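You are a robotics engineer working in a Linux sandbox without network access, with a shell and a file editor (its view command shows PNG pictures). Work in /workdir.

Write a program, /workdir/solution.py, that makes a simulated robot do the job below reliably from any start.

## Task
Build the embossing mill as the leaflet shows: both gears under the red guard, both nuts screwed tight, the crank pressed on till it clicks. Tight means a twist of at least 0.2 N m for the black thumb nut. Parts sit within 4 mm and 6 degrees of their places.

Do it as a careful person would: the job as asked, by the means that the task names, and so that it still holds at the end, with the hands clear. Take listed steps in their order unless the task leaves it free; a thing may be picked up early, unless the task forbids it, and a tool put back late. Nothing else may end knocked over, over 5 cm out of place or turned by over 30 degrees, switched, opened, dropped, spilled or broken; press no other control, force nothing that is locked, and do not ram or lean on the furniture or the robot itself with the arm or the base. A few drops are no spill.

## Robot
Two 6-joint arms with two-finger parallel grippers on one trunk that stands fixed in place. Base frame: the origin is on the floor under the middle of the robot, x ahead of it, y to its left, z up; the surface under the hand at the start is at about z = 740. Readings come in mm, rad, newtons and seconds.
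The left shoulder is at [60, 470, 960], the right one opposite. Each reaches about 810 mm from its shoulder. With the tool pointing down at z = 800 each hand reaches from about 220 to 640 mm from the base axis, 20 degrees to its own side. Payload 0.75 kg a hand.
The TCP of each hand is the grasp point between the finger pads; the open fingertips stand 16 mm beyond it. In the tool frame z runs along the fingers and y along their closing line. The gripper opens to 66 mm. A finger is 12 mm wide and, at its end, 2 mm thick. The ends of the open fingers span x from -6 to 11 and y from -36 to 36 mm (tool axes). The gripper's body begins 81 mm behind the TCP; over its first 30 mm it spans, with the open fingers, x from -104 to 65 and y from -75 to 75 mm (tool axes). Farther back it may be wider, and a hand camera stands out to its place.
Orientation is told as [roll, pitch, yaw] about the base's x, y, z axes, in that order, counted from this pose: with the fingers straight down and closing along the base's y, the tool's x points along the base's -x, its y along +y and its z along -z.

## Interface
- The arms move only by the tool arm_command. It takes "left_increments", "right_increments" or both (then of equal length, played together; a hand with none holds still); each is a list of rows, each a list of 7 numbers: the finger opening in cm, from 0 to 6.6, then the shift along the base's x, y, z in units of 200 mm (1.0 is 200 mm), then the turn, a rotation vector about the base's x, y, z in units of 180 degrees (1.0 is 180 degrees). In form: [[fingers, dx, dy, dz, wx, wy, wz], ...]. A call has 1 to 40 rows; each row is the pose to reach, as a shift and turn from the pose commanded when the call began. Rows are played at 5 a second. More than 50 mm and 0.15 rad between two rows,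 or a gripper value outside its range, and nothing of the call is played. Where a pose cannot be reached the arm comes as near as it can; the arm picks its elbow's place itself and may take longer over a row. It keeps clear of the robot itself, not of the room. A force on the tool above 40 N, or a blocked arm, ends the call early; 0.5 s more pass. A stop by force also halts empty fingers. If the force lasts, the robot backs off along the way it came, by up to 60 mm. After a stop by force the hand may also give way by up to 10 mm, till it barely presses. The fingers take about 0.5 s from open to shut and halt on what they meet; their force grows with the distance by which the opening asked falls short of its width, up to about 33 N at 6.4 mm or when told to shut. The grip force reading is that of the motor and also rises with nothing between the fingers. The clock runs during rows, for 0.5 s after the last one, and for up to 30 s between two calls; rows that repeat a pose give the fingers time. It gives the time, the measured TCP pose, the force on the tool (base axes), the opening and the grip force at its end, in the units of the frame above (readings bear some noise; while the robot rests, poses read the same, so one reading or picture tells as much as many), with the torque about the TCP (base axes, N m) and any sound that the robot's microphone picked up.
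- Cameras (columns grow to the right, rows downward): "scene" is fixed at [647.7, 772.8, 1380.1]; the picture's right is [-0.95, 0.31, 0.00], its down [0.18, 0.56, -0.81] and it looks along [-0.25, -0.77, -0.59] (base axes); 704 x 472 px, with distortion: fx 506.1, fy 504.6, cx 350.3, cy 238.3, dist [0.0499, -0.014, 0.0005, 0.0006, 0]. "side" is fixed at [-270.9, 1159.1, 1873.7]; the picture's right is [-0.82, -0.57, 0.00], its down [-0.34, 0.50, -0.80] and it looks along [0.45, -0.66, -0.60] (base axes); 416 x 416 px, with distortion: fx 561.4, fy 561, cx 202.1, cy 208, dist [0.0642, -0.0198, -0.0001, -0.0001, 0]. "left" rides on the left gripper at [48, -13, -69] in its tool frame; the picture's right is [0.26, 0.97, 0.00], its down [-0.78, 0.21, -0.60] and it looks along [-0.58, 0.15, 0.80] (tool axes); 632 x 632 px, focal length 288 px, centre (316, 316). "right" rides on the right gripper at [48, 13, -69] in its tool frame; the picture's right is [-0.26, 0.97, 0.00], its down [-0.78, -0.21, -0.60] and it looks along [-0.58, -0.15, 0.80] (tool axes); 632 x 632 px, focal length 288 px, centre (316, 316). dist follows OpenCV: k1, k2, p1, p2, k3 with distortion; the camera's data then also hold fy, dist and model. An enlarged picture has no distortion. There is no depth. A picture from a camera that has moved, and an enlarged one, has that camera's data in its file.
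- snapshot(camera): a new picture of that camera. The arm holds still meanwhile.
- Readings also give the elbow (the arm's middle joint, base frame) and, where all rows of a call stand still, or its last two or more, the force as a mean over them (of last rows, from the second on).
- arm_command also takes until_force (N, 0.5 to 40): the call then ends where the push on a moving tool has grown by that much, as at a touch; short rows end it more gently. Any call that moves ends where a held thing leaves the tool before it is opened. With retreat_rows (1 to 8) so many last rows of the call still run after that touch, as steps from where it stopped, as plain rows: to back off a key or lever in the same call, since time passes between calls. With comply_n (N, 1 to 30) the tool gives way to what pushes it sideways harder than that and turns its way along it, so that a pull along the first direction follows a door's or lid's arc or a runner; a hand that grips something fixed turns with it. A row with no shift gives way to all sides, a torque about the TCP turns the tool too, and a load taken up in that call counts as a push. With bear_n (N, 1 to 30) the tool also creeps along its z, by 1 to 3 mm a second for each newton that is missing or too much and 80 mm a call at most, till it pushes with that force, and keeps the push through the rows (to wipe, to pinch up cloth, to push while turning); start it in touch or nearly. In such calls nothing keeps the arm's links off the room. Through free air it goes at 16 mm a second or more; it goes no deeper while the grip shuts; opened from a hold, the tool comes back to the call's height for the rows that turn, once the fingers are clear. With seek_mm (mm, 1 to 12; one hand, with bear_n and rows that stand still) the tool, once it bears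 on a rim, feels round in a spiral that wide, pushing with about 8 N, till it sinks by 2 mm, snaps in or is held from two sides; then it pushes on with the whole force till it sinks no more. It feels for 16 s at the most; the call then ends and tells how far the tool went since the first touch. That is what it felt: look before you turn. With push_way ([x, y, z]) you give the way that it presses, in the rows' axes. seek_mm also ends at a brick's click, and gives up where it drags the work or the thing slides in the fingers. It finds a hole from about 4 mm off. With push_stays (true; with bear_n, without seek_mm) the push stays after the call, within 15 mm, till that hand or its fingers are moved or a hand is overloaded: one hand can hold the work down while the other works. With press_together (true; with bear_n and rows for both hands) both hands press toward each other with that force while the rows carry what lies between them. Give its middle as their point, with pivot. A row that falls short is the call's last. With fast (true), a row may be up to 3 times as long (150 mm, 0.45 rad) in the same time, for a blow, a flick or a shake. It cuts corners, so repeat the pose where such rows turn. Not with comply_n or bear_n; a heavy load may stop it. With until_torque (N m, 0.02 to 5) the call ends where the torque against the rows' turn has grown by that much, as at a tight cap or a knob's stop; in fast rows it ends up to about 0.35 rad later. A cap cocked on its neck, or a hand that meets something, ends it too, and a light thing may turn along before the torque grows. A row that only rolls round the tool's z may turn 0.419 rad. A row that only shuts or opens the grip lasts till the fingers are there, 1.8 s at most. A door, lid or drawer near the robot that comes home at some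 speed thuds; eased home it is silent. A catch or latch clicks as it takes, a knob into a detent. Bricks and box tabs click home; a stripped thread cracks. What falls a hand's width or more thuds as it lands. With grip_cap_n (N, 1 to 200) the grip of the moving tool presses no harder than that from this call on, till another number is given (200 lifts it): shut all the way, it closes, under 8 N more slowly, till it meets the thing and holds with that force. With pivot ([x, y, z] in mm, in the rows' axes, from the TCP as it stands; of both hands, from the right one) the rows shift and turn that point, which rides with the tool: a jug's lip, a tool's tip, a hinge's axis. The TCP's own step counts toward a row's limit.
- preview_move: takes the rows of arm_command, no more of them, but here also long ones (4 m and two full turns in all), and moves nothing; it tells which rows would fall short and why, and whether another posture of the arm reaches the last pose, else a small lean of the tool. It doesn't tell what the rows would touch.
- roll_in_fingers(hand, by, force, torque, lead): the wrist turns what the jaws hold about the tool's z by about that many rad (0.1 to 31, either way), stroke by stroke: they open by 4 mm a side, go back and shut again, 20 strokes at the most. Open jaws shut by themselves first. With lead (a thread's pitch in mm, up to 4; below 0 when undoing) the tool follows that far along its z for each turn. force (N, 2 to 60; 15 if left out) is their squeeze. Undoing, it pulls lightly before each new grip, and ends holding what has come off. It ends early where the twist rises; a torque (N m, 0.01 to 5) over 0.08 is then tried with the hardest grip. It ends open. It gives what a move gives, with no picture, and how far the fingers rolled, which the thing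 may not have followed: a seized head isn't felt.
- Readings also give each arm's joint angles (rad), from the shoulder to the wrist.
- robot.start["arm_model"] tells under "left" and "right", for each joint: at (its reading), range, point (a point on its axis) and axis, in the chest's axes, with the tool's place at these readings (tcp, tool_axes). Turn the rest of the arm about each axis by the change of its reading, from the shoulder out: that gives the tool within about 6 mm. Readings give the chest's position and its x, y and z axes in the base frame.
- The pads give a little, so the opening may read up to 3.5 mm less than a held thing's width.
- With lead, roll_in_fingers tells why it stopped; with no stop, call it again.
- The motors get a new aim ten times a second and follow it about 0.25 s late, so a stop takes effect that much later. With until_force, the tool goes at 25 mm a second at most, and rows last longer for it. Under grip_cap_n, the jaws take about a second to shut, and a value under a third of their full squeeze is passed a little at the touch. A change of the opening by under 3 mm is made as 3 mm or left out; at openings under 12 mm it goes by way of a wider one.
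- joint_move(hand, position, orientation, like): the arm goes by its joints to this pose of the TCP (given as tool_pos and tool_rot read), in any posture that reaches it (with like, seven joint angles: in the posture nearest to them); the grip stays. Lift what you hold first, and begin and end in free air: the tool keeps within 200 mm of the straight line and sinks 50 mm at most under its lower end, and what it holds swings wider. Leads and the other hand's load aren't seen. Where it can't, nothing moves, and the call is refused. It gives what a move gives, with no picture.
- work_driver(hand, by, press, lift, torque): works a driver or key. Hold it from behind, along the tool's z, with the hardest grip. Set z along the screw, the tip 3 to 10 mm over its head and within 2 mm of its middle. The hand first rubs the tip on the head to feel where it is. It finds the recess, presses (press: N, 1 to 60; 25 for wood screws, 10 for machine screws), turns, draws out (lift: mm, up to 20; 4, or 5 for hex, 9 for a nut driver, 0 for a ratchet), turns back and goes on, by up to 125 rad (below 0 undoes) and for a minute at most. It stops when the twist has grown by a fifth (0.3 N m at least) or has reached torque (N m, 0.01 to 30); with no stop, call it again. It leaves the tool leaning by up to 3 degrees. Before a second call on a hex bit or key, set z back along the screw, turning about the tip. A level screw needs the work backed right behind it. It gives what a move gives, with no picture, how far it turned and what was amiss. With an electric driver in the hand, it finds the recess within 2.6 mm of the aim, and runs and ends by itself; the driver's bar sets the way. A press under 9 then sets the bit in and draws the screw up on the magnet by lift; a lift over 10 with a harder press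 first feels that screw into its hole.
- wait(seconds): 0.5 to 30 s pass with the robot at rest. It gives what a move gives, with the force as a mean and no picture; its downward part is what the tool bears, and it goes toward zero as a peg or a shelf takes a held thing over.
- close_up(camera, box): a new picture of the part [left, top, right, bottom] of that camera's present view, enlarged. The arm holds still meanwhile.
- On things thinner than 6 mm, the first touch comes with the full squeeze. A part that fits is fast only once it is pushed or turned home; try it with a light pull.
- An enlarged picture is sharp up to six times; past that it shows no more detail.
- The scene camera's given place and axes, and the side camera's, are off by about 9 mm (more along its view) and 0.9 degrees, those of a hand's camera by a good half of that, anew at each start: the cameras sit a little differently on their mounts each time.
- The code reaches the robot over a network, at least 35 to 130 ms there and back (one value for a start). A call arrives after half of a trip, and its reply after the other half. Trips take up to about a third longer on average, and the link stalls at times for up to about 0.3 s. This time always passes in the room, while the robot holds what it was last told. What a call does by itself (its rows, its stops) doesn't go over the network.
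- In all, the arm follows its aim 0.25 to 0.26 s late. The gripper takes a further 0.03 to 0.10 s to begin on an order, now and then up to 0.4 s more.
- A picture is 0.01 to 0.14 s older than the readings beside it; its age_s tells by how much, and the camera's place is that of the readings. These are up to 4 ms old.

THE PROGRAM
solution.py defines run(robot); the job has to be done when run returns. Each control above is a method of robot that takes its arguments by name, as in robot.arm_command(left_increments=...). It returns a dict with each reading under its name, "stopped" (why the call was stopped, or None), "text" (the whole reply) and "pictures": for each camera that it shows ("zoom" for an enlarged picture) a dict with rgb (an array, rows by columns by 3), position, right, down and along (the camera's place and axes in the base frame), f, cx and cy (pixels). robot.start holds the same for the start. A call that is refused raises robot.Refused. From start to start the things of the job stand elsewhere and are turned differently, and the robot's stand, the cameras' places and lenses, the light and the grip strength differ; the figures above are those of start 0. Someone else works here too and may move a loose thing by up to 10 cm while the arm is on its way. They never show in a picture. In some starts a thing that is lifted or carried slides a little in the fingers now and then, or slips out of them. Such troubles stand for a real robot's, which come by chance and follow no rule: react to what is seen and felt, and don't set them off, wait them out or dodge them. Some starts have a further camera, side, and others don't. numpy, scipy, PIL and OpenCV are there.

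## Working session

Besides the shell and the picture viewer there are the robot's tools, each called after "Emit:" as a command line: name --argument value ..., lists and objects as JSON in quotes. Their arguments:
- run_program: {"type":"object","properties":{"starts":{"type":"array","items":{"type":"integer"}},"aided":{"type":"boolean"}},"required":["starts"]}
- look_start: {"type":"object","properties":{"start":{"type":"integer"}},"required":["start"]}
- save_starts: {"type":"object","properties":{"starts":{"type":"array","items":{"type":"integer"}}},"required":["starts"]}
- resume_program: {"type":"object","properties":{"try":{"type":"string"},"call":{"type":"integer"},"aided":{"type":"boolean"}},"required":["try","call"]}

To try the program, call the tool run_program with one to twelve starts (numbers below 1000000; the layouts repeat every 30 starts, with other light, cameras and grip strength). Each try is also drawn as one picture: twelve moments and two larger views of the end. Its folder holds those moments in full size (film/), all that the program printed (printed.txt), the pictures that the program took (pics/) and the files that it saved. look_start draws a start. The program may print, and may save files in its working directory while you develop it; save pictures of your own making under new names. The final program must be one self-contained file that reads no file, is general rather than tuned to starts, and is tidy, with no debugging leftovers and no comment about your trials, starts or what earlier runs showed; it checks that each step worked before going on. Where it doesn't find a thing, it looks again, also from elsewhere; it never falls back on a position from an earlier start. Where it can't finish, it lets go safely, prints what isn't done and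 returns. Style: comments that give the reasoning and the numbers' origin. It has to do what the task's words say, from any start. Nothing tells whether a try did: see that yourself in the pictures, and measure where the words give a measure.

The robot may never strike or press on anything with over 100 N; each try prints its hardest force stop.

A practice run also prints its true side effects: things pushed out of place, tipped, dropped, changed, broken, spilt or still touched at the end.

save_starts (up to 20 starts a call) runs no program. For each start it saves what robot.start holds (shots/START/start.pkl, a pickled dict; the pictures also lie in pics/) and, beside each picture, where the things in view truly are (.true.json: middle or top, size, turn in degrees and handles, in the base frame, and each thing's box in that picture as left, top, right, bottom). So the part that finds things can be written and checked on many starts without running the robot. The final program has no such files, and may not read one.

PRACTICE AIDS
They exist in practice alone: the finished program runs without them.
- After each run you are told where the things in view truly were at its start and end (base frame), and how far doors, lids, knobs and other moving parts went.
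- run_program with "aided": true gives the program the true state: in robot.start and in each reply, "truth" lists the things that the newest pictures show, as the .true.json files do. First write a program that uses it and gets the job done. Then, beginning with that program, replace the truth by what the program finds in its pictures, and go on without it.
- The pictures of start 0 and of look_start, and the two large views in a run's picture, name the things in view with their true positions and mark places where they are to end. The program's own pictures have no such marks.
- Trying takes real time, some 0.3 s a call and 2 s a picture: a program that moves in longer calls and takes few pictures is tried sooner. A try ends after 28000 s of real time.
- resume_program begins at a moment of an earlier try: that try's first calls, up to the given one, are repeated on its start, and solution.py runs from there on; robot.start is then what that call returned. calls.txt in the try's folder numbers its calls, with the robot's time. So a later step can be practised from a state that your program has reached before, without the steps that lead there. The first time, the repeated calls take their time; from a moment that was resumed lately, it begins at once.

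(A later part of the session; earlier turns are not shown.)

```bash
cd /workdir; cat src/i_planning.py src/j_seeing.py src/j_topview.py src/k_dragging.py
```

```text
# ----------------------------------------------------------------------------------------
# Choosing grips. A part goes straight to its seat if one grip serves at both ends; if not, it
# is put down on the way, nearer or turned over, and gripped anew. Costs are in units of risk,
# weighed by judgement: one more grip counts 2.
# ----------------------------------------------------------------------------------------

REGRIP = 2.0
BACK_OFF = 30.0         # the last stretch before a grip is straight along the fingers
HAND_HULL = np.vstack([FINGERS[side].corners + Y * side * 20 for side in (1, -1)] + [PALM.corners])


def strain(arm, T):
    """The cost of working with the tool at these poses; infinite where it cannot."""
    q = np.nan_to_num(arm.solve(T))
    tilt = np.arccos((-T[..., 2, 2]).clip(-1, 1))
    # Near full stretch the elbow (bent 1.15 rad at 540 mm, 0.45 at 600) hardly steers the hand.
    cost = 6 * (1.15 - q[..., 2]).clip(0, None) ** 2 + 1.2 * tilt ** 2 + 0.1 * q[..., 3] ** 2 + 0.01 * q[..., 5] ** 2
    fine = (((q > arm.low + 0.1) & (q < arm.high - 0.1)).all(-1) & (q[..., 2] > 0.42) & (q[..., 2] < 2.6)
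            & (q[..., 4] > 0.25) & (abs(q[..., 3]) < 1.7) & (tilt < 58 * DEG))
    hull = HAND_HULL @ np.swapaxes(T[fine][:, :3, :3], 1, 2) + T[fine][:, None, :3, 3]
    fine[fine] = furniture_clearance(hull).min(1, initial=FAR) > 0
    return np.where(fine, cost, np.inf)


def lifted(T, d):
    T = T.copy()
    T[..., :3, 3] += d
    return T


def crowding(room):
    """The cost of passing things by so little; the hand's place is good to about 1.5 mm."""
    return np.inf if room < 0.5 else 0.12 * max(4.5 - room, 0) ** 2


def best_opening(T, width, things):
    """(cost, opening) for coming in to a grip: wide is surer, unless it is crowded."""
    options = []
    for spare, cost in ((14, 0.0), (7, 0.4)):
        gap = min(width + spare, FULL_GAP)
        room = hand_clearance(T, gap, things)
        for back in (12, BACK_OFF) if room > 0.5 else ():
            room = min(room, hand_clearance(shifted(T, -back * T[:3, 2]), gap, things))
        options.append((cost + crowding(room), gap))
        if options[0][0] < 0.4:
            break
    return min(options)


def grounded(thing, things):
    """Its pose, lifted out of the mat or table into which the readings' errors may have sunk it."""
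    corners = thing.corners()
    sunk = -clearance(corners, np.zeros(len(corners)), [other for other in things if not other.kind])
    return shifted(thing.T, UP * np.clip(sunk, 0, 5))


def pick_costs(arm, thing, things):
    kind = thing.kind
    tools = grounded(thing, things) @ kind.grips
    costs = np.maximum(strain(arm, tools), strain(arm, lifted(tools, UP * 40))) + kind.costs
    costs[np.isinf(strain(arm, lifted(tools, -BACK_OFF * tools[:, :3, 2])))] = np.inf
    for g in np.flatnonzero(costs < np.inf):
        costs[g] += best_opening(tools[g], kind.widths[g], things)[0]
    for R in thing.failed:
        costs += 1.0 * np.exp(8 * ((tools[:, :3, :3] * R).sum((1, 2)) - 3))      # halved at 17 degrees from it
    return costs


def seat_costs(arm, seat, base, things):
    """For each grip the least cost of fitting the part, and the part's pose in the mill for it."""
    kind = seat.kind
    goals = np.array([seat.T @ pose(R=R) for R in kind.turns])
    out = base[:3, :3] @ seat.way
    tools = lifted((base @ goals)[:, None] @ kind.grips, out * seat.early)
    costs = 1.5 * np.maximum(strain(arm, tools), strain(arm, lifted(tools, base[:3, :3] @ seat.outset - out * seat.early)))
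    if kind.name == 'nut':
        costs[tools[..., 2, 2] > -0.999] = np.inf
        costs += 0.3 * (np.nan_to_num(arm.solve(tools))[..., 5] * arm.sign + 1).clip(0, None)     # room for a first stroke
    if seat.foot:
        # From outside, the camera sees down the part's side, and so where its foot is.
        sight = unit(apply_each(tools, arm.mount[:3, 3]) - (base @ seat.T)[:3, 3])
        costs += 3 * (0.35 - sight @ base[:3, :3] @ seat.outward).clip(0, None)
    known = {}
    for s, g in np.argwhere(costs < np.inf):
        key = tuple(tools[s, g].round(2).ravel())
        if key not in known:
            known[key] = crowding(hand_clearance(tools[s, g], kind.widths[g] + 5, things) + 1)
        costs[s, g] += known[key] + kind.costs[g]
    return costs.min(0), goals[costs.argmin(0)]


def lying_places(kind, spots):
    return [kind.resting(down, k * np.pi / 8, (*spot, TABLE_Z)) for spot in spots for down in kind.stands for k in range(16)]


def free_spots(arms, things, radius):
    """Bare places on the table for a part: a few for each arm, and one that both can reach."""
    ground = Ground(things)
    grid = np.stack(np.meshgrid(np.arange(250, 560, 10.0), np.arange(-450, 451, 10.0)), -1).reshape(-1, 2)
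    room = ground.room(grid)
    grid, room = grid[room > radius + 12], room[room > radius + 12]
    reach = [np.linalg.norm(grid - arm.shoulder[:2], axis=1) for arm in arms]
    spots = []
    for miss, count in [(abs(r - 400) / 4, 4) for r in reach] + [(np.maximum(*reach), 1)]:
        merit = np.minimum(room, 110) - miss
        for _ in range(count if len(grid) else 0):
            spots.append(grid[merit.argmax()])
            merit = np.where(np.linalg.norm(grid - spots[-1], axis=1) < 70, -np.inf, merit)
    return spots


class Step:
    """Which arm takes the part by which grip, and the pose to bring it to."""

    def __init__(self, cost, arm, grip, goal, final):
        self.cost, self.arm, self.grip, self.goal, self.final = cost, arm, grip, goal, final


def plan(arms, thing, seat, base, things, keep_free=()):
    """The first step of the cheapest way to its seat (without one: to a free spot), or None."""
    kind, others = thing.kind, [other for other in things if other is not thing]
    picks = np.array([pick_costs(arm, thing, others) for arm in arms])
    best = None
    if seat:
        ends, goals = map(np.array, zip(*[seat_costs(arm, seat, base, others) for arm in arms]))
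        a, g = np.unravel_index((picks + ends).argmin(), picks.shape)
        best = Step(picks[a, g] + ends[a, g], arms[a], g, goals[a, g], True)
    places = lying_places(kind, free_spots(arms, others + list(keep_free), kind.shape.radius))
    if places and not (best and best.cost < REGRIP + 0.5):
        tools = np.array(places)[:, None] @ kind.grips
        stages = np.array([np.maximum(strain(arm, tools), strain(arm, lifted(tools, UP * 40))) for arm in arms]) + kind.costs
        checked = np.zeros(stages.shape, bool)
        for _ in range(300):
            # Backward from the seat: the cost of all that is left once the part lies at each place.
            left, chains = ends if seat else np.zeros_like(picks), []
            for _ in range(3 if seat else 1):
                onward = stages + left[:, None]
                lying = onward.min((0, 2)) + REGRIP
                chains.append((onward, stages + lying[:, None]))
                left = chains[-1][1].min(1)
            totals = np.array([picks + down.min(1) for _, down in chains])
            k, a, g = np.unravel_index(totals.argmin(), totals.shape)
            if not totals[k, a, g] < (best.cost if best else np.inf):
                break
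            step = Step(totals[k, a, g], arms[a], g, places[chains[k][1][a, :, g].argmin()], False)
            used = []
            for onward, down in chains[k::-1]:
                p = down[a, :, g].argmin()
                used.append((a, p, g))
                a, g = np.unravel_index(onward[:, p].argmin(), picks.shape)
                used.append((a, p, g))
            # Room for the hand takes long to work out, so only the grips of this series get it.
            hoped = step.cost
            for a, p, g in {index for index in used if not checked[index]}:
                extra = best_opening(tools[p, g], kind.widths[g], others)[0]
                checked[a, p, g] = True
                stages[a, p, g] += extra
                step.cost += extra
            best = step if not best or step.cost < best.cost else best
            if best.cost < hoped + 0.4:
                break
    return best if best and best.cost < np.inf else None
# ----------------------------------------------------------------------------------------
# Finding a part's pose in the hand cameras' pictures.
# ----------------------------------------------------------------------------------------

SCATTER = np.random.default_rng(0).standard_normal((30, 6))


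def screens(view, target, things):
    """The fingers and the other things that may hide some of `target`, in the camera's frame."""
    back = inv(view.camera())
    aim = apply(back, target.centre())
    found = view.fingers()
    for thing in things:
        at = apply(back, thing.centre())
        nearest = aim * np.clip(at @ aim / (aim @ aim), 0, 1)
        if thing is not target and norm(at - nearest) < thing.shape.radius + target.shape.radius:
            found.append((thing.shape, back @ thing.T, 0.3))
    return found


def refine(shape, T, cov, camera, view, blockers, slide=0.0, reach_mm=2.0):
    """Improves a pose and its covariance by one picture, taken from `camera` in the same frame.

    With `slide` the shape is also sought that many mm to the sides, turned as `cov` allows.
    Gives the fit, with its pose in that frame and the covariance as `cov`.
    """
    back = inv(camera)
    R = turned(back[:3, :3])
    prior, cov = back @ T, R @ cov @ R.T
    held = np.linalg.inv(cov)
    starts = [prior]
    if slide:
        guesses = [prior] + [nudge(prior, d) for d in SCATTER @ np.linalg.cholesky(cov).T]
        starts += [S for _, S in search(shape, guesses, view, slide, blockers, keep=4)]

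    def merit(fit):
        d = change(prior, fit.T)
        return fit.score - 0.002 * d @ held @ d

    fit = max((fit_edges(shape, S, view, prior, cov, blockers, reach_mm) for S in starts), key=merit)
    # Highlights and shadows make false edges close to the true ones, so a poor fit is shaken.
    for d in SCATTER[:12] @ np.linalg.cholesky(cov).T / 2:
        if slide and 0.25 < fit.score < 0.62:
            fit = max(fit, fit_edges(shape, nudge(fit.T, d), view, prior, cov, blockers, 1.2), key=merit)
    fit.T, fit.cov = camera @ fit.T, R.T @ np.linalg.inv(held + fit.info) @ R
    return fit


def lying_poses(kind, down, lean):
    """The part lying that way down at every heading that differs, and tipped by `lean` degrees
    to every side, as when it rests on a mat's edge."""
    same = sum(R @ down @ down > 0.99 for R in kind.turns)
    count = 1 if same > 2 else (24 if kind.shape.radius < 35 or lean else 48) // same
    sides = spins(UP, 4 + lean // 4) if lean else [np.eye(3)]
    return [pose(R=rot_exp(side[0] * lean * DEG)) @ kind.resting(down, 2 * np.pi * k / count / same)
            for k in range(count) for side in sides]


def find(kind, view, at, reach_mm, blockers):
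    """Seeks a part in each of its ways of lying, with its middle near the ray through `at`, a
    point of the face on which it lies. Gives (odds, pose, cov) for the few likeliest."""
    camera, shape = view.camera(), kind.shape
    ray, R = unit(at - camera[:3, 3]), turned(camera[:3, :3])
    found = []
    for (rank, down), lean in itertools.product(enumerate(kind.rests), kind.leans):
        guesses = []
        for T in lying_poses(kind, down, lean):
            middle = apply(T, shape.middle)
            height = middle[2] - apply(T, shape.corners)[:, 2].min()
            guesses.append(inv(camera) @ shifted(T, at + ray * height / ray[2] - middle))
        # Parts mostly lie level and the usual way up; a roller's cradle lifts it by 6 mm more.
        odds = (1.0 if rank == 0 else 0.9) * (0.85 if lean else 1.0)
        cov = spread((4, 4, 5), (7, 7, 7) if lean else (1.5, 1.5, 4))
        for _, S in search(shape, guesses, view, reach_mm, blockers, keep=3):
            fit = fit_edges(shape, S, view, S, R.T @ cov @ R, blockers, 2.5)
            after = R @ np.linalg.inv(R.T @ np.linalg.inv(cov) @ R + fit.info) @ R.T
            found.append((odds * evidence(shape, fit), odds, camera @ fit.T, after))
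    kept = []
    for merit, odds, T, cov in sorted(found, key=lambda result: -result[0]):
        if merit > 0 and all(kind.apart(T, other) > 2.5 for _, other, _ in kept):
            kept.append((odds, T, cov))
    return kept[:4]


def gear_first(T, view):
    """A roller's edges hardly tell its ends apart, but the gear's teeth make the picture busy."""
    ring = np.vstack([np.insert(circle(r, sides=40), 0, x, 1) for r in (12, 14, 16) for x in (-65, -63, -61)])
    image = view.level(1)[..., 1]
    slope = np.hypot(cv2.Scharr(image, -1, 1, 0), cv2.Scharr(image, -1, 0, 1))
    ways, busy = [T, T @ pose(R=rot_z(np.pi))], []
    for way in ways:
        P = apply(inv(view.camera()) @ way, ring)
        keep = view.holds(view.project(P), 1)
        for shape, place, grow in view.fingers():
            keep &= ~shape.hides(apply(inv(place), P), inv(place)[:3, 3], grow)
        u, v = view.project(P[keep]).round().astype(int).T
        # An end that doesn't show counts as halfway between a gear (1 to 2) and a mat (0.2 to 0.5).
        busy.append(np.median(slope[v, u]) if keep.mean() > 0.3 else 0.7)
    return ways[int(busy[1] > 1.5 * busy[0])]


def evidence(shape, fit):
    """About how many mm of edge a fit explains beyond what chance gives."""
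    return max(fit.score - 0.35, 0) * fit.count * shape.step
# ----------------------------------------------------------------------------------------
# The table from above: a whole picture, laid flat on it, tells by colour where things stand.
# Colours are taken in logarithms and against the wood's own, which cancels light and camera.
# ----------------------------------------------------------------------------------------

WORK_AREA = (GROUND_POINTS[..., 0] > 205) & (GROUND_POINTS[..., 0] < BACK_X) & (abs(GROUND_POINTS[..., 1] + 30) < 560)


def morph(mask, operation, mm):
    size = int(mm / CELL) | 1
    return cv2.morphologyEx(mask.astype(np.uint8), operation, cv2.getStructuringElement(cv2.MORPH_ELLIPSE, (size, size))) > 0


def patches(mask, least_area):
    """The connected parts of a mask that have at least so many square mm."""
    count, labels, stats, _ = cv2.connectedComponentsWithStats(mask.astype(np.uint8))
    return [labels == k for k in range(1, count) if stats[k, cv2.CC_STAT_AREA] * CELL ** 2 >= least_area]


def slab(patch, top, lean=0.0):
    """The smallest box round a patch, from the table up to `top`, leaning away from the robot."""
    points = GROUND_POINTS[patch][:, :2].astype(np.float32)
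    middle, size, degrees = cv2.minAreaRect(points)
    foot = np.insert(cv2.boxPoints(((0, 0), np.add(size, CELL), degrees)), 2, 0, 1)
    shape = Shape([Solid(foot, foot + (top - TABLE_Z) * np.array([lean, 0, 1]))], (), 20.0)
    return Thing(shape, pose((*middle, TABLE_Z)))


class TopView:
    """`seen` marks the cells that the picture shows well, `masks` those of each colour."""

    def __init__(self, view):
        camera = view.camera()
        self.eye = camera[:3, 3]
        P = apply(inv(camera), GROUND_POINTS)
        uv = view.project(P)
        seen = WORK_AREA & view.holds(uv, 2) & (P[..., 2] > 0) & (unit(self.eye - GROUND_POINTS)[..., 2] > np.cos(55 * DEG))
        for shape, place, _ in view.fingers():
            back = inv(place)
            seen[seen] = ~shape.hides(apply(back, P[seen]), back[:3, 3], 2.0)
        image = cv2.GaussianBlur(view.rgb.astype(np.float32), (0, 0), 0.6)
        log = np.log(cv2.remap(image, uv.astype(np.float32), None, cv2.INTER_LINEAR) + 4)
        warmth = log[..., 0] - log[..., 2]
        log -= np.median(log[seen & (warmth > np.percentile(warmth[seen], 80) - 0.12)], 0)
        bright, red, blue = log[..., 1], log[..., 0] - log[..., 1], log[..., 2] - log[..., 1]

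        def around(values):
            return cv2.medianBlur((values * seen * 60 + 128).clip(0, 255).astype(np.uint8), 35) / 60 - 128 / 60

        # Measured (red, blue): wood (0, 0), mat (-0.25, 0.39), black, white and steel (-0.18, 0.34),
        # bronze (0.1, -0.35), brass (0, -0.2), the guard (0.85, 0.2), green paint (-0.53, 0.3).
        neutral = (blue > 0.2) & (red > -0.36) & (red < 0)
        grey = neutral & ((red > -0.205) | (bright < around(bright) - 0.33) | (bright > 0.17))
        # On a mat, glinting bronze is no yellower than wood, but it is smaller than the wooden holder.
        warm = seen & (blue < around(blue) - 0.3)
        for patch in patches(warm, 900):
            warm &= ~patch
        masks = {'red': red > 0.42, 'green': red < -0.35, 'gold': ((blue < -0.14) | warm) & (red < 0.42), 'grey': grey,
                 'dark': grey & (bright < -0.1), 'light': grey & (bright > 0.12), 'mat': neutral & ~grey,
                 'wood': (abs(red) < 0.1) & (abs(blue) < 0.14)}
        self.seen = seen
        self.masks = {colour: morph(morph(mask & seen, cv2.MORPH_CLOSE, 6), cv2.MORPH_OPEN, 6) for colour, mask in masks.items()}
        self.bare = (self.masks['wood'] | self.masks['mat']) & ~self.masks['gold']
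        # The leaflet is the one light patch beyond the parts that is wider than any of them.
        sheet = morph(self.masks['grey'] & (GROUND_POINTS[..., 0] > 640), cv2.MORPH_CLOSE, 30)
        sheet = cv2.morphologyEx(sheet.astype(np.uint8), cv2.MORPH_OPEN, np.ones((5, int(100 / CELL) | 1)))
        self.leaflet = ground_mask(GROUND_POINTS[patch] for patch in patches(sheet, 2500))

    def flatten(self, P):
        """Where points above the table show on it."""
        return self.eye + (P - self.eye) * (MAT_Z - self.eye[2]) / np.minimum(P[..., 2:] - self.eye[2], -20)

    def cover(self, things):
        """The cells that these things hide."""
        return ground_mask(self.flatten(apply(thing.T, solid.corners)) for thing in things for solid in thing.shape.solids)

    def base_middle(self, others):
        """The base is the largest green patch. None if there is none."""
        green = self.masks['green'] & ~self.leaflet & ~self.cover(others)
        share = cv2.GaussianBlur(green.astype(np.float32), (0, 0), 50 / CELL)
        cell = np.unravel_index(share.argmax(), share.shape)
        if share[cell] < 0.32:      # the top plate, with a quarter of the base's area, gives 0.28
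            return None
        return GROUND_POINTS[cell] + (self.eye - GROUND_POINTS[cell]) * 20 / (self.eye[2] - MAT_Z)
# ----------------------------------------------------------------------------------------
# The base is too heavy to lift, and mostly stands beyond where a hand can work from straight
# above. So it is first slid to a place that both arms reach, with the crank's end to the right.
# Pulled by a post it swings round like a trailer, so pulls at the two ends also turn it.
# ----------------------------------------------------------------------------------------

WORKPLACE = np.array([290.0, 20.0, -90 * DEG])
FOOT_MIDDLE, FOOT_SPREAD = np.array([-8.0, 0.0]), 80.0      # of its friction, fitted to pulls
DRAG_N = 13.0
ELBOW_ROOM = 45.0       # parts nearer than this to the workplace are cleared away
FOOTPRINT = rounded((-84, 64), (-72, 72), 8.3)
FOOTPRINT = np.vstack([FOOTPRINT[::2]] + [np.linspace(a, b, 8)[1:-1] for a, b in
                                          zip(FOOTPRINT[4::5], np.roll(FOOTPRINT, -5, 0)[::5])])


def flat_turn(points, heading):
    c, s = np.cos(heading), np.sin(heading)
    return np.stack([c * points[..., 0] - s * points[..., 1], s * points[..., 0] + c * points[..., 1]], -1)


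def dragged(place, pin, step):
    """The base's place (x, y, heading) after its point `pin` has been pulled by a short step."""
    lever = flat_turn(pin - FOOT_MIDDLE, place[..., 2])
    turn = (lever[..., 0] * step[..., 1] - lever[..., 1] * step[..., 0]) / (FOOT_SPREAD ** 2 + (lever ** 2).sum(-1))
    at = place[..., :2] + flat_turn(pin, place[..., 2]) + step
    heading = place[..., 2] + turn
    return np.concatenate([at - flat_turn(pin, heading), heading[..., None]], -1)


def choose_workplace(fixtures, parts):
    """Near the usual one, clear of the mats, and where the fewest parts have to be moved."""
    def cost(place):
        rim = place[:2] + flat_turn(FOOTPRINT, place[2])
        area = Ground([Thing(SHAPES['base'], pose((*place[:2], TABLE_Z), rot_z(place[2])))])
        crowd = sum(area.room(part.corners()).min() < ELBOW_ROOM for part in parts)
        return 3 * max(14 - mats.room(rim).min(), 0) + 8 * crowd + 0.5 * norm(place - WORKPLACE)

    mats = Ground(fixtures)
    return min((WORKPLACE + (x, y, 0) for x in (-15, -8, 0) for y in (-20, -10, 0, 10)), key=cost)


def misplacement(place, goal):
    """In mm of pulling still to do: a radian of turning takes about 200."""
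    return np.linalg.norm(place[..., :2] - goal[:2], axis=-1) + 200 * abs(wrap(place[..., 2] - goal[2]))


def plan_pulls(place, goal, arms, ground):
    """The best series of pulls, by a beam search: what each leaves to do, and its first pull
    (pin, step, count of steps)."""
    pins = np.repeat([(POST_X, 0.0), (-POST_X, 0.0)], 24, 0)
    steps = np.tile(circle(10.0, sides=24), (2, 1))
    shoulders = np.array([arm.shoulder[:2] for arm in arms])

    def room(places):
        return ground.room(places[..., None, :2] + flat_turn(FOOTPRINT, places[..., None, 2])).min(-1)

    def reach(places):
        at = places[..., :2] + flat_turn(pins, places[..., 2])
        return np.linalg.norm(at[..., None, :] - shoulders, axis=-1)

    beam, paid, firsts, series = place[None], np.zeros(1), None, []
    for _ in range(7):
        places = np.repeat(beam[:, None], 48, 1)
        allowed, cost = reach(places) < 715, np.repeat(paid[:, None], 48, 1) + 12
        least = np.minimum(room(beam), 8)[:, None] - 1
        found = []
        for count in range(1, 23):
            places = dragged(places, pins, steps)
            spare, far = room(places), reach(places)
            allowed &= (far < 715) & ((spare >= least) & (places[..., 0] > 262))[..., None]
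            cost = cost + 0.5 + 0.3 * (18 - spare).clip(0, None) + 0.03 * (far.min(-1) - 590).clip(0, None)
            parent, pull = np.nonzero(allowed.any(-1))
            first = pull * 100 + count if firsts is None else firsts[parent]
            found.append((places[parent, pull], cost[parent, pull], first))
        places, cost, first = (np.concatenate(column) for column in zip(*found))
        if not len(cost):
            break
        merit = cost + misplacement(places, goal)
        order = np.argsort(merit)
        cells = np.c_[places[order, :2] / 25, wrap(places[order, 2]) / 0.2].round()
        order = order[np.sort(np.unique(cells, axis=0, return_index=True)[1])][:60]
        beam, paid, firsts = places[order], cost[order], first[order]
        series += zip(paid + 2 * misplacement(beam, goal), misplacement(beam, goal), firsts)
    return [(left, pins[first // 100], steps[first // 100], first % 100) for _, left, first in sorted(series)]
```

```bash
cd /workdir; cat src/k_survey.py src/l_hands.py
```

```text
# ----------------------------------------------------------------------------------------
# Finding the parts. Each patch of a fitting colour is enlarged and searched for the part's
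# edges, and each pose found is tried on the pictures from the other lookouts.
# ----------------------------------------------------------------------------------------

# In the order of search: what may hide others, or is unmistakable, comes first.
COLOURS = {'guard': 'red', 'plate': 'green', 'brass': 'gold', 'steel': 'grey', 'table': 'grey', 'crank': 'grey',
           'white': 'light', 'spacer': 'dark', 'nut': 'dark', 'bronze': 'gold'}


class Spot:
    """A patch in a top view, the kinds that it has yet to be searched for, and an enlarged picture."""

    def __init__(self, top, points, kinds, view):
        self.top, self.points, self.kinds, self.view = top, points, kinds, view
        self.untried = list(kinds)


class Finding(Thing):
    def __init__(self, kind, T, cov, odds):
        super().__init__(kind.shape, T, kind, cov)
        self.odds, self.evidence, self.scores = odds, 0.0, []

    def sure(self):
        return sum(score > self.kind.clear + 0.08 for score in self.scores) >= 2


class Survey:
    def __init__(self, known, wanted):
        """`wanted` gives for each name how many such parts are missing from `known`."""
        self.known, self.wanted = [thing for thing in known if thing.kind], wanted
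        self.tops, self.spots, self.findings = [], [], []
        self.visited = []           # where puzzle() has sent the camera
        self.leaflet = [thing for thing in known if not thing.kind and thing.shape.high[2] > 100]

    def open_kinds(self):
        names = [finding.kind.name for finding in self.result(sure=True)]
        return [KINDS[name] for name in COLOURS if names.count(name) < self.wanted.get(name, 0)]

    def explained(self, spot, things):
        return at_cells(morph(spot.top.cover(things + self.leaflet), cv2.MORPH_DILATE, 8), spot.points).mean() > 0.55

    def add(self, view):
        """Takes a whole picture in, and enlarges what is new in it."""
        top, wanted, zooms = TopView(view), self.open_kinds(), []
        self.tops.append(top)
        self.find_leaflet()
        solid = self.known + self.result(sure=True)
        for colour in dict.fromkeys(COLOURS[kind.name] for kind in wanted):
            # A part may also have fallen on the base.
            cover = top.cover(self.leaflet + [thing for thing in solid if colour == 'green' or thing.kind.name != 'base'])
            for patch in patches(top.masks[colour] & ~morph(cover | top.leaflet, cv2.MORPH_DILATE, 10), 110):
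                points = GROUND_POINTS[patch]
                length = max(cv2.minAreaRect(points[:, :2].astype(np.float32))[1])
                kinds = [kind for kind in wanted if COLOURS[kind.name] == colour and 0.65 < length / kind.shape.radius < 4.5]
                if kinds:
                    rim = circle(max(max(kind.shape.radius for kind in kinds) * 1.3, length / 2) + 10, sides=8)
                    rim = points.mean(0) + np.insert(rim, 2, 0, 1)
                    fitting = [zoom for zoom in zooms if zoom.shows(rim) == 1]
                    zooms += [] if fitting else [close_view(view.arm, rim, 5)]
                    self.spots.append(Spot(top, points, kinds, (fitting or zooms)[-1]))
        sure = self.result(sure=True)
        for finding in self.findings:
            if not any(overlap(finding, other) for other in sure):
                self.test(finding, top)

    def test(self, finding, top):
        """Refines a pose by a lookout's best picture of it, and adds up what speaks for it."""
        def shown(view):
            return view.shows(finding.corners()) * (1 + 1e-5 * view.f)

        view = max((spot.view for spot in self.spots if spot.top is top), key=shown, default=None)
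        cells = top.cover([finding]) & top.seen
        if view is None or shown(view) < 0.6 or cells.sum() < 20:
            return
        solid = self.known + [other for other in self.result(sure=True) if not overlap(finding, other)]
        # From one lookout to the next, the arm's calibration is off by about 1.5 mm.
        fit = refine(finding.shape, finding.T, finding.cov + spread(1.5, 0.5), view.camera(), view,
                     screens(view, finding, solid), reach_mm=3.0)
        colour = top.masks[COLOURS[finding.kind.name]][cells].mean()
        if fit.score > max(finding.kind.least, 0.42) and colour > 0.2 and fit.count * finding.shape.step > 3 * finding.shape.radius:
            finding.T, finding.cov = fit.T, fit.cov
            finding.evidence += finding.odds * evidence(finding.shape, fit) * (1 - top.bare[cells].mean()) ** 2
            finding.scores.append(fit.score)

    def examine(self, spot, kind):
        at = spot.points.mean(0) - 4 * UP
        deck = at + (spot.top.eye - at) * (TABLE_Z + DECK_Z - at[2]) / (spot.top.eye[2] - at[2])
        if at_cells(ground_mask(thing.corners() for thing in self.known if thing.kind.name == 'base'), deck):
            at = deck
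        blockers = screens(spot.view, Thing(kind.shape, pose(at - kind.shape.middle)), self.known + self.result(sure=True))
        reach = max(8 + 0.5 * kind.shape.radius, np.ptp(spot.points, axis=0).max() / 2 - kind.shape.radius / 2)
        for odds, T, cov in find(kind, spot.view, at, reach, blockers):
            finding = Finding(kind, gear_first(T, spot.view) if kind.name in ('steel', 'brass') else T, cov, odds)
            for top in sorted(self.tops, key=lambda top: top is not spot.top):
                self.test(finding, top)
            if max(finding.scores, default=0) > kind.clear:
                self.findings.append(finding)

    def identify(self):
        """Searches the spots, largest first, till each kind is found in full."""
        for kind in self.open_kinds():
            for spot in sorted((spot for spot in self.spots if kind in spot.untried), key=lambda spot: -len(spot.points)):
                if kind in self.open_kinds() and not self.explained(spot, self.result(sure=True)):
                    spot.untried.remove(kind)
                    self.examine(spot, kind)
                    for other in self.spots:
                        other.view.forget()

    def result(self, sure=False):
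        """The best findings, no two in one place and no more of a kind than are missing."""
        chosen = []
        for finding in sorted(self.findings, key=lambda finding: -finding.evidence):
            if (sum(other.kind is finding.kind for other in chosen) < self.wanted[finding.kind.name]
                    and not any(overlap(finding, other) for other in chosen + self.known)):
                chosen.append(finding)
        return [finding for finding in chosen if finding.sure() or not sure]

    def puzzle(self):
        """The point that most deserves a closer look, or None."""
        found, wanted = self.result(), self.open_kinds()
        spots = [spot for spot in self.spots if set(spot.kinds) & set(wanted) and not self.explained(spot, found)]
        points = ([finding.centre() for finding in found if not finding.sure()]
                  + [spot.points.mean(0) for spot in sorted(spots, key=lambda spot: -len(spot.points))])
        for point in points:
            if all(norm(point - other) > 50 for other in self.visited):
                self.visited.append(point)
                return tuple(point)
        return None

    def votes(self, colour, things=()):
        return sum(1.0 * (top.masks[colour] & ~top.cover(things) & ~top.leaflet) for top in self.tops)

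    def find_leaflet(self):
        """It is a card that leans back by 32 degrees; only its foot shows where it truly is."""
        sheet = sum(1.0 * top.leaflet for top in self.tops) > self.votes('wood')
        if sheet.any():
            foot = sheet & (GROUND_POINTS[..., 0] < np.percentile(GROUND_POINTS[sheet][:, 0], 2) + 25)
            self.leaflet = [slab(foot, TABLE_Z + 260, np.tan(30 * DEG))]

    def fixtures(self, things):
        """Boxes round the mats, the wooden holder and the leaflet."""
        mat, wood = self.votes('mat', things), self.votes('wood', things)
        mats = [slab(patch, MAT_Z) for patch in patches(morph(mat > wood, cv2.MORPH_OPEN, 14), 9000)]
        inside = morph(ground_mask(thing.corners() for thing in mats), cv2.MORPH_ERODE, 10)
        holders = [slab(patch, HOLDER_Z) for patch in patches(morph(inside & (wood > mat), cv2.MORPH_OPEN, 14), 1500)]
        return mats + holders + self.leaflet


def overlap(a, b):
    """Whether two things would take up the same room."""
    small, large = sorted((a, b), key=lambda thing: thing.shape.radius)
    if norm(a.centre() - b.centre()) > a.shape.radius + b.shape.radius:
        return False
    return (large.shape.distance(apply(inv(large.T) @ small.T, small.shape.skin)) < 1.5).mean() > 0.2
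# ----------------------------------------------------------------------------------------
# Getting about, looking, picking up and putting down.
# ----------------------------------------------------------------------------------------

EMPTY_GAP = 4.0     # shut fingers read less than this; the thinnest grip is 13 mm


def backed(T, mm):
    return shifted(T, -mm * T[:3, 2])


def by_the_tips(point, R, tip_x=TIP_X):
    """The tool's pose that has the fingertips at this point."""
    return pose(point, R) @ pose((-tip_x, 0, -TIP_Z))


class Hands:
    def __init__(self, robot):
        self.robot = robot
        self.arms = [Arm(robot, 'left'), Arm(robot, 'right')]
        self.calibration = Calibration(self.arms)
        self.base = Thing(SHAPES['base'], self.calibration.base(), KINDS['base'])
        self.things = []
        self.busy = None            # the arm that is not parked
        self.chance = np.random.default_rng(1)

    def others(self, thing):
        return [other for other in self.things if other is not thing]

    def loose_parts(self):
        return [thing for thing in self.others(self.base) if thing.kind and thing.fitted is None]

    def neighbours(self, thing, mm):
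        """The loose parts that come this near to a thing, nearest first."""
        ground = Ground([thing])
        gaps = [(ground.room(other.corners()).min(), other) for other in self.loose_parts() if other is not thing]
        return [other for gap, other in sorted(gaps, key=lambda pair: pair[0]) if gap < mm]

    def parking(self, arm):
        """High over its own side, out of the other arm's way."""
        return arm.inverse(pose((330, -400 * arm.sign, 1080), DOWN))

    def park(self):
        if self.busy:
            self.busy.swing(route(self.busy, self.parking(self.busy), self.things), fast=not self.busy.held)
            self.busy = None

    def travel(self, arm, T):
        if self.busy is not arm:
            self.park()
            arm.jump(self.parking(arm))     # a stop of either hand resets both commands
        self.busy = arm
        goal = arm.solve(T)
        if np.isnan(goal).any():
            raise Setback('it is out of reach')
        stopped = arm.swing(route(arm, goal, self.things), fast=not arm.held)
        note('travel', change(arm.tool(), T)[:3], (arm.q - goal) * 1000, stopped or '')
        if stopped or abs(arm.q - goal).max() > 0.1:
            raise Setback('the arm was stopped on its way')
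        arm.retrim(goal)

    # --- looking ---

    def viewpoint(self, point, distance, arms, earlier):
        """(arm, tool pose) for looking at a point, unlike the `earlier` poses. None if there is none."""
        options = []
        for arm in arms:
            heading = np.arctan2(*(point - arm.shoulder)[1::-1])
            for tilt, side, roll, far in itertools.product((0, 0.25, 0.5, 0.75), (-0.8, 0, 0.8), (-1.5, 0, 1.5), (1, 1.3, 1.7)):
                R = rot_z(heading + side) @ rot_y(-tilt) @ rot_z(roll) @ DOWN
                # Seen nearly along the tool's axis, a thing shows clear of the fingers.
                way = R @ unit((-0.1, 0, 1))
                T = pose(point - way * distance * far - R @ arm.mount[:3, 3], R)
                cost = 3 * (far - 1) + 3 * abs(np.arccos(-way[2]) - 0.5) + 0.3 * abs(roll) + 0.5 * (arm is not self.busy)
                cost += sum(15 * max(R[:, 2] @ E[:3, 2] - 0.85, 0) + 2 * np.exp((R * E[:3, :3]).sum() - 3) for E in earlier)
                options.append((cost + 0.3 * self.chance.random() + 0.5 * strain(arm, T[None])[0], arm, T))
        for cost, arm, T in sorted(options, key=lambda option: option[0]):
            eye = apply(T, arm.mount[:3, 3])
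            sight = np.linspace(eye, point + 60 * unit(eye - point), 30)
            if (cost < np.inf and hand_clearance(T, FULL_GAP, self.things) > 15
                    and clearance(sight, np.zeros(30), self.things) > 6):
                return arm, T
        return None

    def tour(self, point, distance, count, arms=None):
        """Takes a camera to different viewpoints of a point, and yields the arm at each."""
        earlier = []
        for _ in range(count):
            choice = self.viewpoint(point, distance, arms or self.arms, earlier)
            if choice:
                arm, T = choice
                earlier.append(T)
                arm.opening = FULL_GAP
                self.travel(arm, T)
                yield arm

    def in_the_way(self, view, thing):
        if view.arm.held:
            view.arm.held.T = view.arm.tool(view.q) @ view.arm.hold
        return screens(view, thing, self.things)

    def place_mill(self):
        self.base.T = self.calibration.base()
        for thing in self.things:
            if thing.fitted is not None:
                thing.T = self.base.T @ thing.fitted

    def see_base(self, arm, least=0.42):
        view = close_view(arm, self.base.corners(), 20)
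        fit = self.calibration.fit_base(view, self.in_the_way(view, self.base))
        note('base', round(fit.score, 2), fit.count, show=(view, self.base.shape, fit.T))
        if fit.score < least or fit.count < 40:
            return False
        self.calibration.learn(view, fit)
        self.place_mill()
        return True

    def check_base(self, arm):
        if not self.see_base(arm):
            self.base.lost = True
            raise Setback('the base is not where it was')

    def see(self, arm, thing, slide, least=None):
        """Looks at a thing that should be about where it was. Gives how far off it is, or None."""
        view = close_view(arm, thing.corners(), slide + 8)
        cov = thing.cov + spread(0.4 * slide, 0.5 * slide)
        fit = refine(thing.shape, thing.T, cov, view.camera(), view, self.in_the_way(view, thing), slide)
        note('see', thing.kind.name, round(fit.score, 2), fit.count, change(thing.T, fit.T)[:3], change(thing.T, fit.T)[3:] / DEG, fit.T[:3, 3],
             show=(view, thing.shape, inv(view.camera()) @ fit.T))
        if fit.score < (least or thing.kind.least) or fit.count * thing.shape.step < 2.5 * thing.shape.radius:
            return None
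        moved = thing.kind.apart(thing.T, fit.T)
        thing.T, thing.cov = fit.T, fit.cov
        return moved

    def see_held(self, arm, view=None):
        """Measures how the part sits in the fingers. It is sought ever farther from where it sat
        till it shows about as well as it did before. False if it isn't seen."""
        thing = arm.held
        if arm.gap < EMPTY_GAP:
            raise Setback('it slipped out of the fingers')
        searches = ((0, 1), (3, 1), (10, 3)) if view else ((3, 1), (10, 3))
        view = view or close_view(arm, apply(arm.tool() @ arm.hold, thing.shape.corners), 12)
        # Between the fingers it can slide and swing, but hardly go sideways.
        pinch = carry(arm.hold[:3, 3] - (TIP_X, 0, TIP_Z - 2))
        best = None
        for slide, doubt in searches:
            cov = pinch @ spread((2 * doubt, 0.4, 2 * doubt), (1.5, 5 * doubt, 1.5)) @ pinch.T
            fit = refine(thing.shape, arm.hold, cov, arm.mount, view, self.in_the_way(view, thing), slide)
            best = fit if not best or fit.score > best.score + 0.03 else best
            if best.score > max(thing.kind.least + 0.05, arm.hold_score - 0.1):
                break
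        note('held', round(best.score, 2), slide, change(arm.hold, best.T)[:3], change(arm.hold, best.T)[3:] / DEG, arm.gap,
             show=(view, thing.shape, inv(arm.mount) @ best.T))
        if best.score < thing.kind.least:
            return False
        arm.hold, arm.hold_score = best.T, best.score
        return True

    # --- gripping ---

    def approach(self, arm, thing, g):
        """Brings the open hand to a little before the grip."""
        others = self.others(thing)
        T = grounded(thing, others) @ thing.kind.grips[g]
        arm.opening = best_opening(T, thing.kind.widths[g], others)[1]
        for back in (75, 50, BACK_OFF):
            start = backed(T, back)
            if np.isfinite(strain(arm, start[None])[0]) and all(
                    hand_clearance(backed(T, b), arm.opening, others) > 3 for b in range(back, 30, -15)):
                break
        self.travel(arm, start)

    def check_place(self, arm, thing, slide, limit):
        moved = self.see(arm, thing, slide)
        thing.lost = moved is None
        if thing.lost or moved > limit:
            raise Setback('it is not where it was')

    def close_on(self, arm, thing, g):
        width = thing.kind.widths[g]
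        arm.settle(thing.T @ thing.kind.grips[g], 2.5)
        arm.grip(0)
        note('gap', arm.gap, width)
        if not width - 4.5 < arm.gap < width + 3.5:
            raise Setback('the fingers did not close on it')

    def pick(self, arm, thing, g):
        G, others = thing.kind.grips[g], self.others(thing)
        thing.failed.append((thing.T @ G)[:3, :3])      # till it has been let go where it should
        self.approach(arm, thing, g)
        self.check_place(arm, thing, 8, 18)
        for other in self.neighbours(thing, 35):
            self.see(arm, other, 5, other.kind.clear)
        cost, arm.opening = best_opening(grounded(thing, others) @ G, thing.kind.widths[g], others)
        if cost == np.inf or strain(arm, (thing.T @ G)[None])[0] == np.inf:
            raise Setback('there is no room for the fingers')
        arm.follow(arm.line(backed(thing.T @ G, 16)))
        self.check_place(arm, thing, 3, 6)
        self.close_on(arm, thing, g)
        # Shutting centres the part and squares it to the fingers; the rest of the miss stays.
        miss = change(inv(G), inv(arm.tool()) @ thing.T)
        arm.held, arm.hold, arm.hold_score = thing, nudge(inv(G), miss * (1, 0, 1, 0, 1, 0)), thing.kind.clear + 0.1
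        thing.origin = thing.T
        in_mill = Ground([self.base]).room(thing.centre()) == 0
        lift = max(40, in_mill * (TABLE_Z + STUD_TOP + 10 - thing.corners()[:, 2].min()))
        arm.follow(arm.line(shifted(arm.tool(), UP * lift)))
        if not self.see_held(arm):
            raise Setback('it does not show in the fingers')

    def withdraw(self, arm, mm=45.0):
        """Draws the open hand back along its fingers, or as much of that as it can."""
        for way in (backed(arm.tool(), mm), shifted(arm.tool(), UP * mm)):
            path = arm.line(way)
            if not np.isnan(path).any():
                return arm.follow(path, hold=0)
        return arm.swing([raised(arm.q, mm / 500)])

    def let_go(self, arm, spare=7.0):
        thing, arm.held = arm.held, None
        thing.T, thing.cov = arm.tool() @ arm.hold, spread(2, 4)
        arm.grip(min(arm.gap + spare, FULL_GAP))

    def put_down(self, arm, place):
        thing = arm.held
        self.travel(arm, shifted(place, UP * 35) @ inv(arm.hold))
        self.see_held(arm)
        arm.follow(arm.line(shifted(place, UP * 8) @ inv(arm.hold)), hold=0)
        arm.follow(arm.line(shifted(place, -UP * 1.5) @ inv(arm.hold), 3.0))
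        self.let_go(arm, 10)
        self.withdraw(arm)
        thing.failed = []
        self.check_place(arm, thing, 5, np.inf)

    def set_aside(self, arm, keep_free):
        """Puts down what the hand holds: on a free spot if that suits the grip, else where it was."""
        thing, others = arm.held, self.others(arm.held)
        places = lying_places(thing.kind, free_spots(self.arms, others + keep_free, thing.shape.radius))
        tools = np.reshape(places, (-1, 4, 4)) @ inv(arm.hold)
        costs = np.maximum(strain(arm, tools), strain(arm, lifted(tools, UP * 40)))
        fitting = (places[k] for k in np.argsort(costs) if costs[k] < np.inf and hand_clearance(tools[k], arm.gap + 10, others) > 0)
        self.put_down(arm, next(fitting, thing.origin))

    # --- sliding the base ---

    def pull(self, pin, step, count):
        """Makes one pull, or as much of it as a hand can follow. False if none can begin it."""
        kind, others = self.base.kind, self.others(self.base)
        near = np.flatnonzero(abs(apply_each(kind.grips, (TIP_X, 0, TIP_Z))[:, 0] - pin[0]) < 5)
        pins = apply_each(kind.grips[near], (TIP_X, 0, TIP_Z))[:, :2]
        places = [np.tile(self.calibration.place, (len(near), 1))]
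        for _ in range(count):
            places.append(dragged(places[-1], pins, step))
        tools = np.array([[self.calibration.base(p) for p in row] for row in places]) @ kind.grips[near]
        options = []
        for arm in self.arms:
            costs = strain(arm, tools)
            costs[0] += strain(arm, lifted(tools[0], -50 * tools[0, :, :3, 2]))
            costs[1:][abs(np.diff(arm.solve(tools)[..., 5], axis=0)) > 1] = np.inf
            costs = np.maximum.accumulate(costs)
            for k, n in enumerate(np.isfinite(costs).sum(0) - 1):
                if n >= min(count, 3):
                    options.append((costs[n, k] + kind.costs[near[k]] + 0.4 * (count - n), arm, k, n))
        for _, arm, k, n in sorted(options, key=lambda option: option[0]):
            if min(hand_clearance(T, 60, others) for T in tools[:n + 1:2, k]) > 4:
                break
        else:
            return False
        g = near[k]
        note('pull', arm.name, pin, step, count, n, kind.widths[g], np.arccos(-tools[0, k, 2, 2]) / DEG)
        arm.opening = min(kind.widths[g] + 16, FULL_GAP)
        start = next(T for T in (backed(tools[0, k], mm) for mm in (85, 70, 50)) if np.isfinite(strain(arm, T[None])[0]))
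        self.travel(arm, start)
        self.check_base(arm)
        arm.follow(arm.line(backed(self.base.T @ kind.grips[g], 10)), hold=0)
        self.close_on(arm, self.base, g)
        for first in range(0, n, 5):
            places = [self.calibration.place]
            for _ in range(min(5, n - first)):
                places.append(dragged(places[-1], pins[k], step))
            path = arm.solve(np.array([self.calibration.base(p) for p in places[1:]]) @ kind.grips[g])
            if np.isnan(path).any() or abs(path[:, 5] - arm.q[5]).max() > 1:
                break
            arm.resistance = np.r_[-DRAG_N * unit(step), 0]
            stopped = arm.follow(path, hold=1)
            T = arm.tool() @ inv(kind.grips[g])
            note('  pulled', change(arm.tool(), arm.tool(path[-1]))[:3], arm.force, arm.gap, places[-1] * (1, 1, 1 / DEG), stopped or '')
            self.calibration.place = np.r_[T[:2, 3], places[-1][2] + wrap(np.arctan2(T[1, 0], T[0, 0]) - places[-1][2])]
            self.calibration.loosen(4, 4)
            self.place_mill()
            if not self.see_base(arm) or stopped or arm.gap < kind.widths[g] - 4:
                break
        arm.resistance = np.zeros(3)
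        arm.follow([arm.q], hold=0)
        arm.grip(min(kind.widths[g] + 16, FULL_GAP))
        self.withdraw(arm, 80)
        self.calibration.loosen(2, 2)
        self.check_base(arm)
        return True
```

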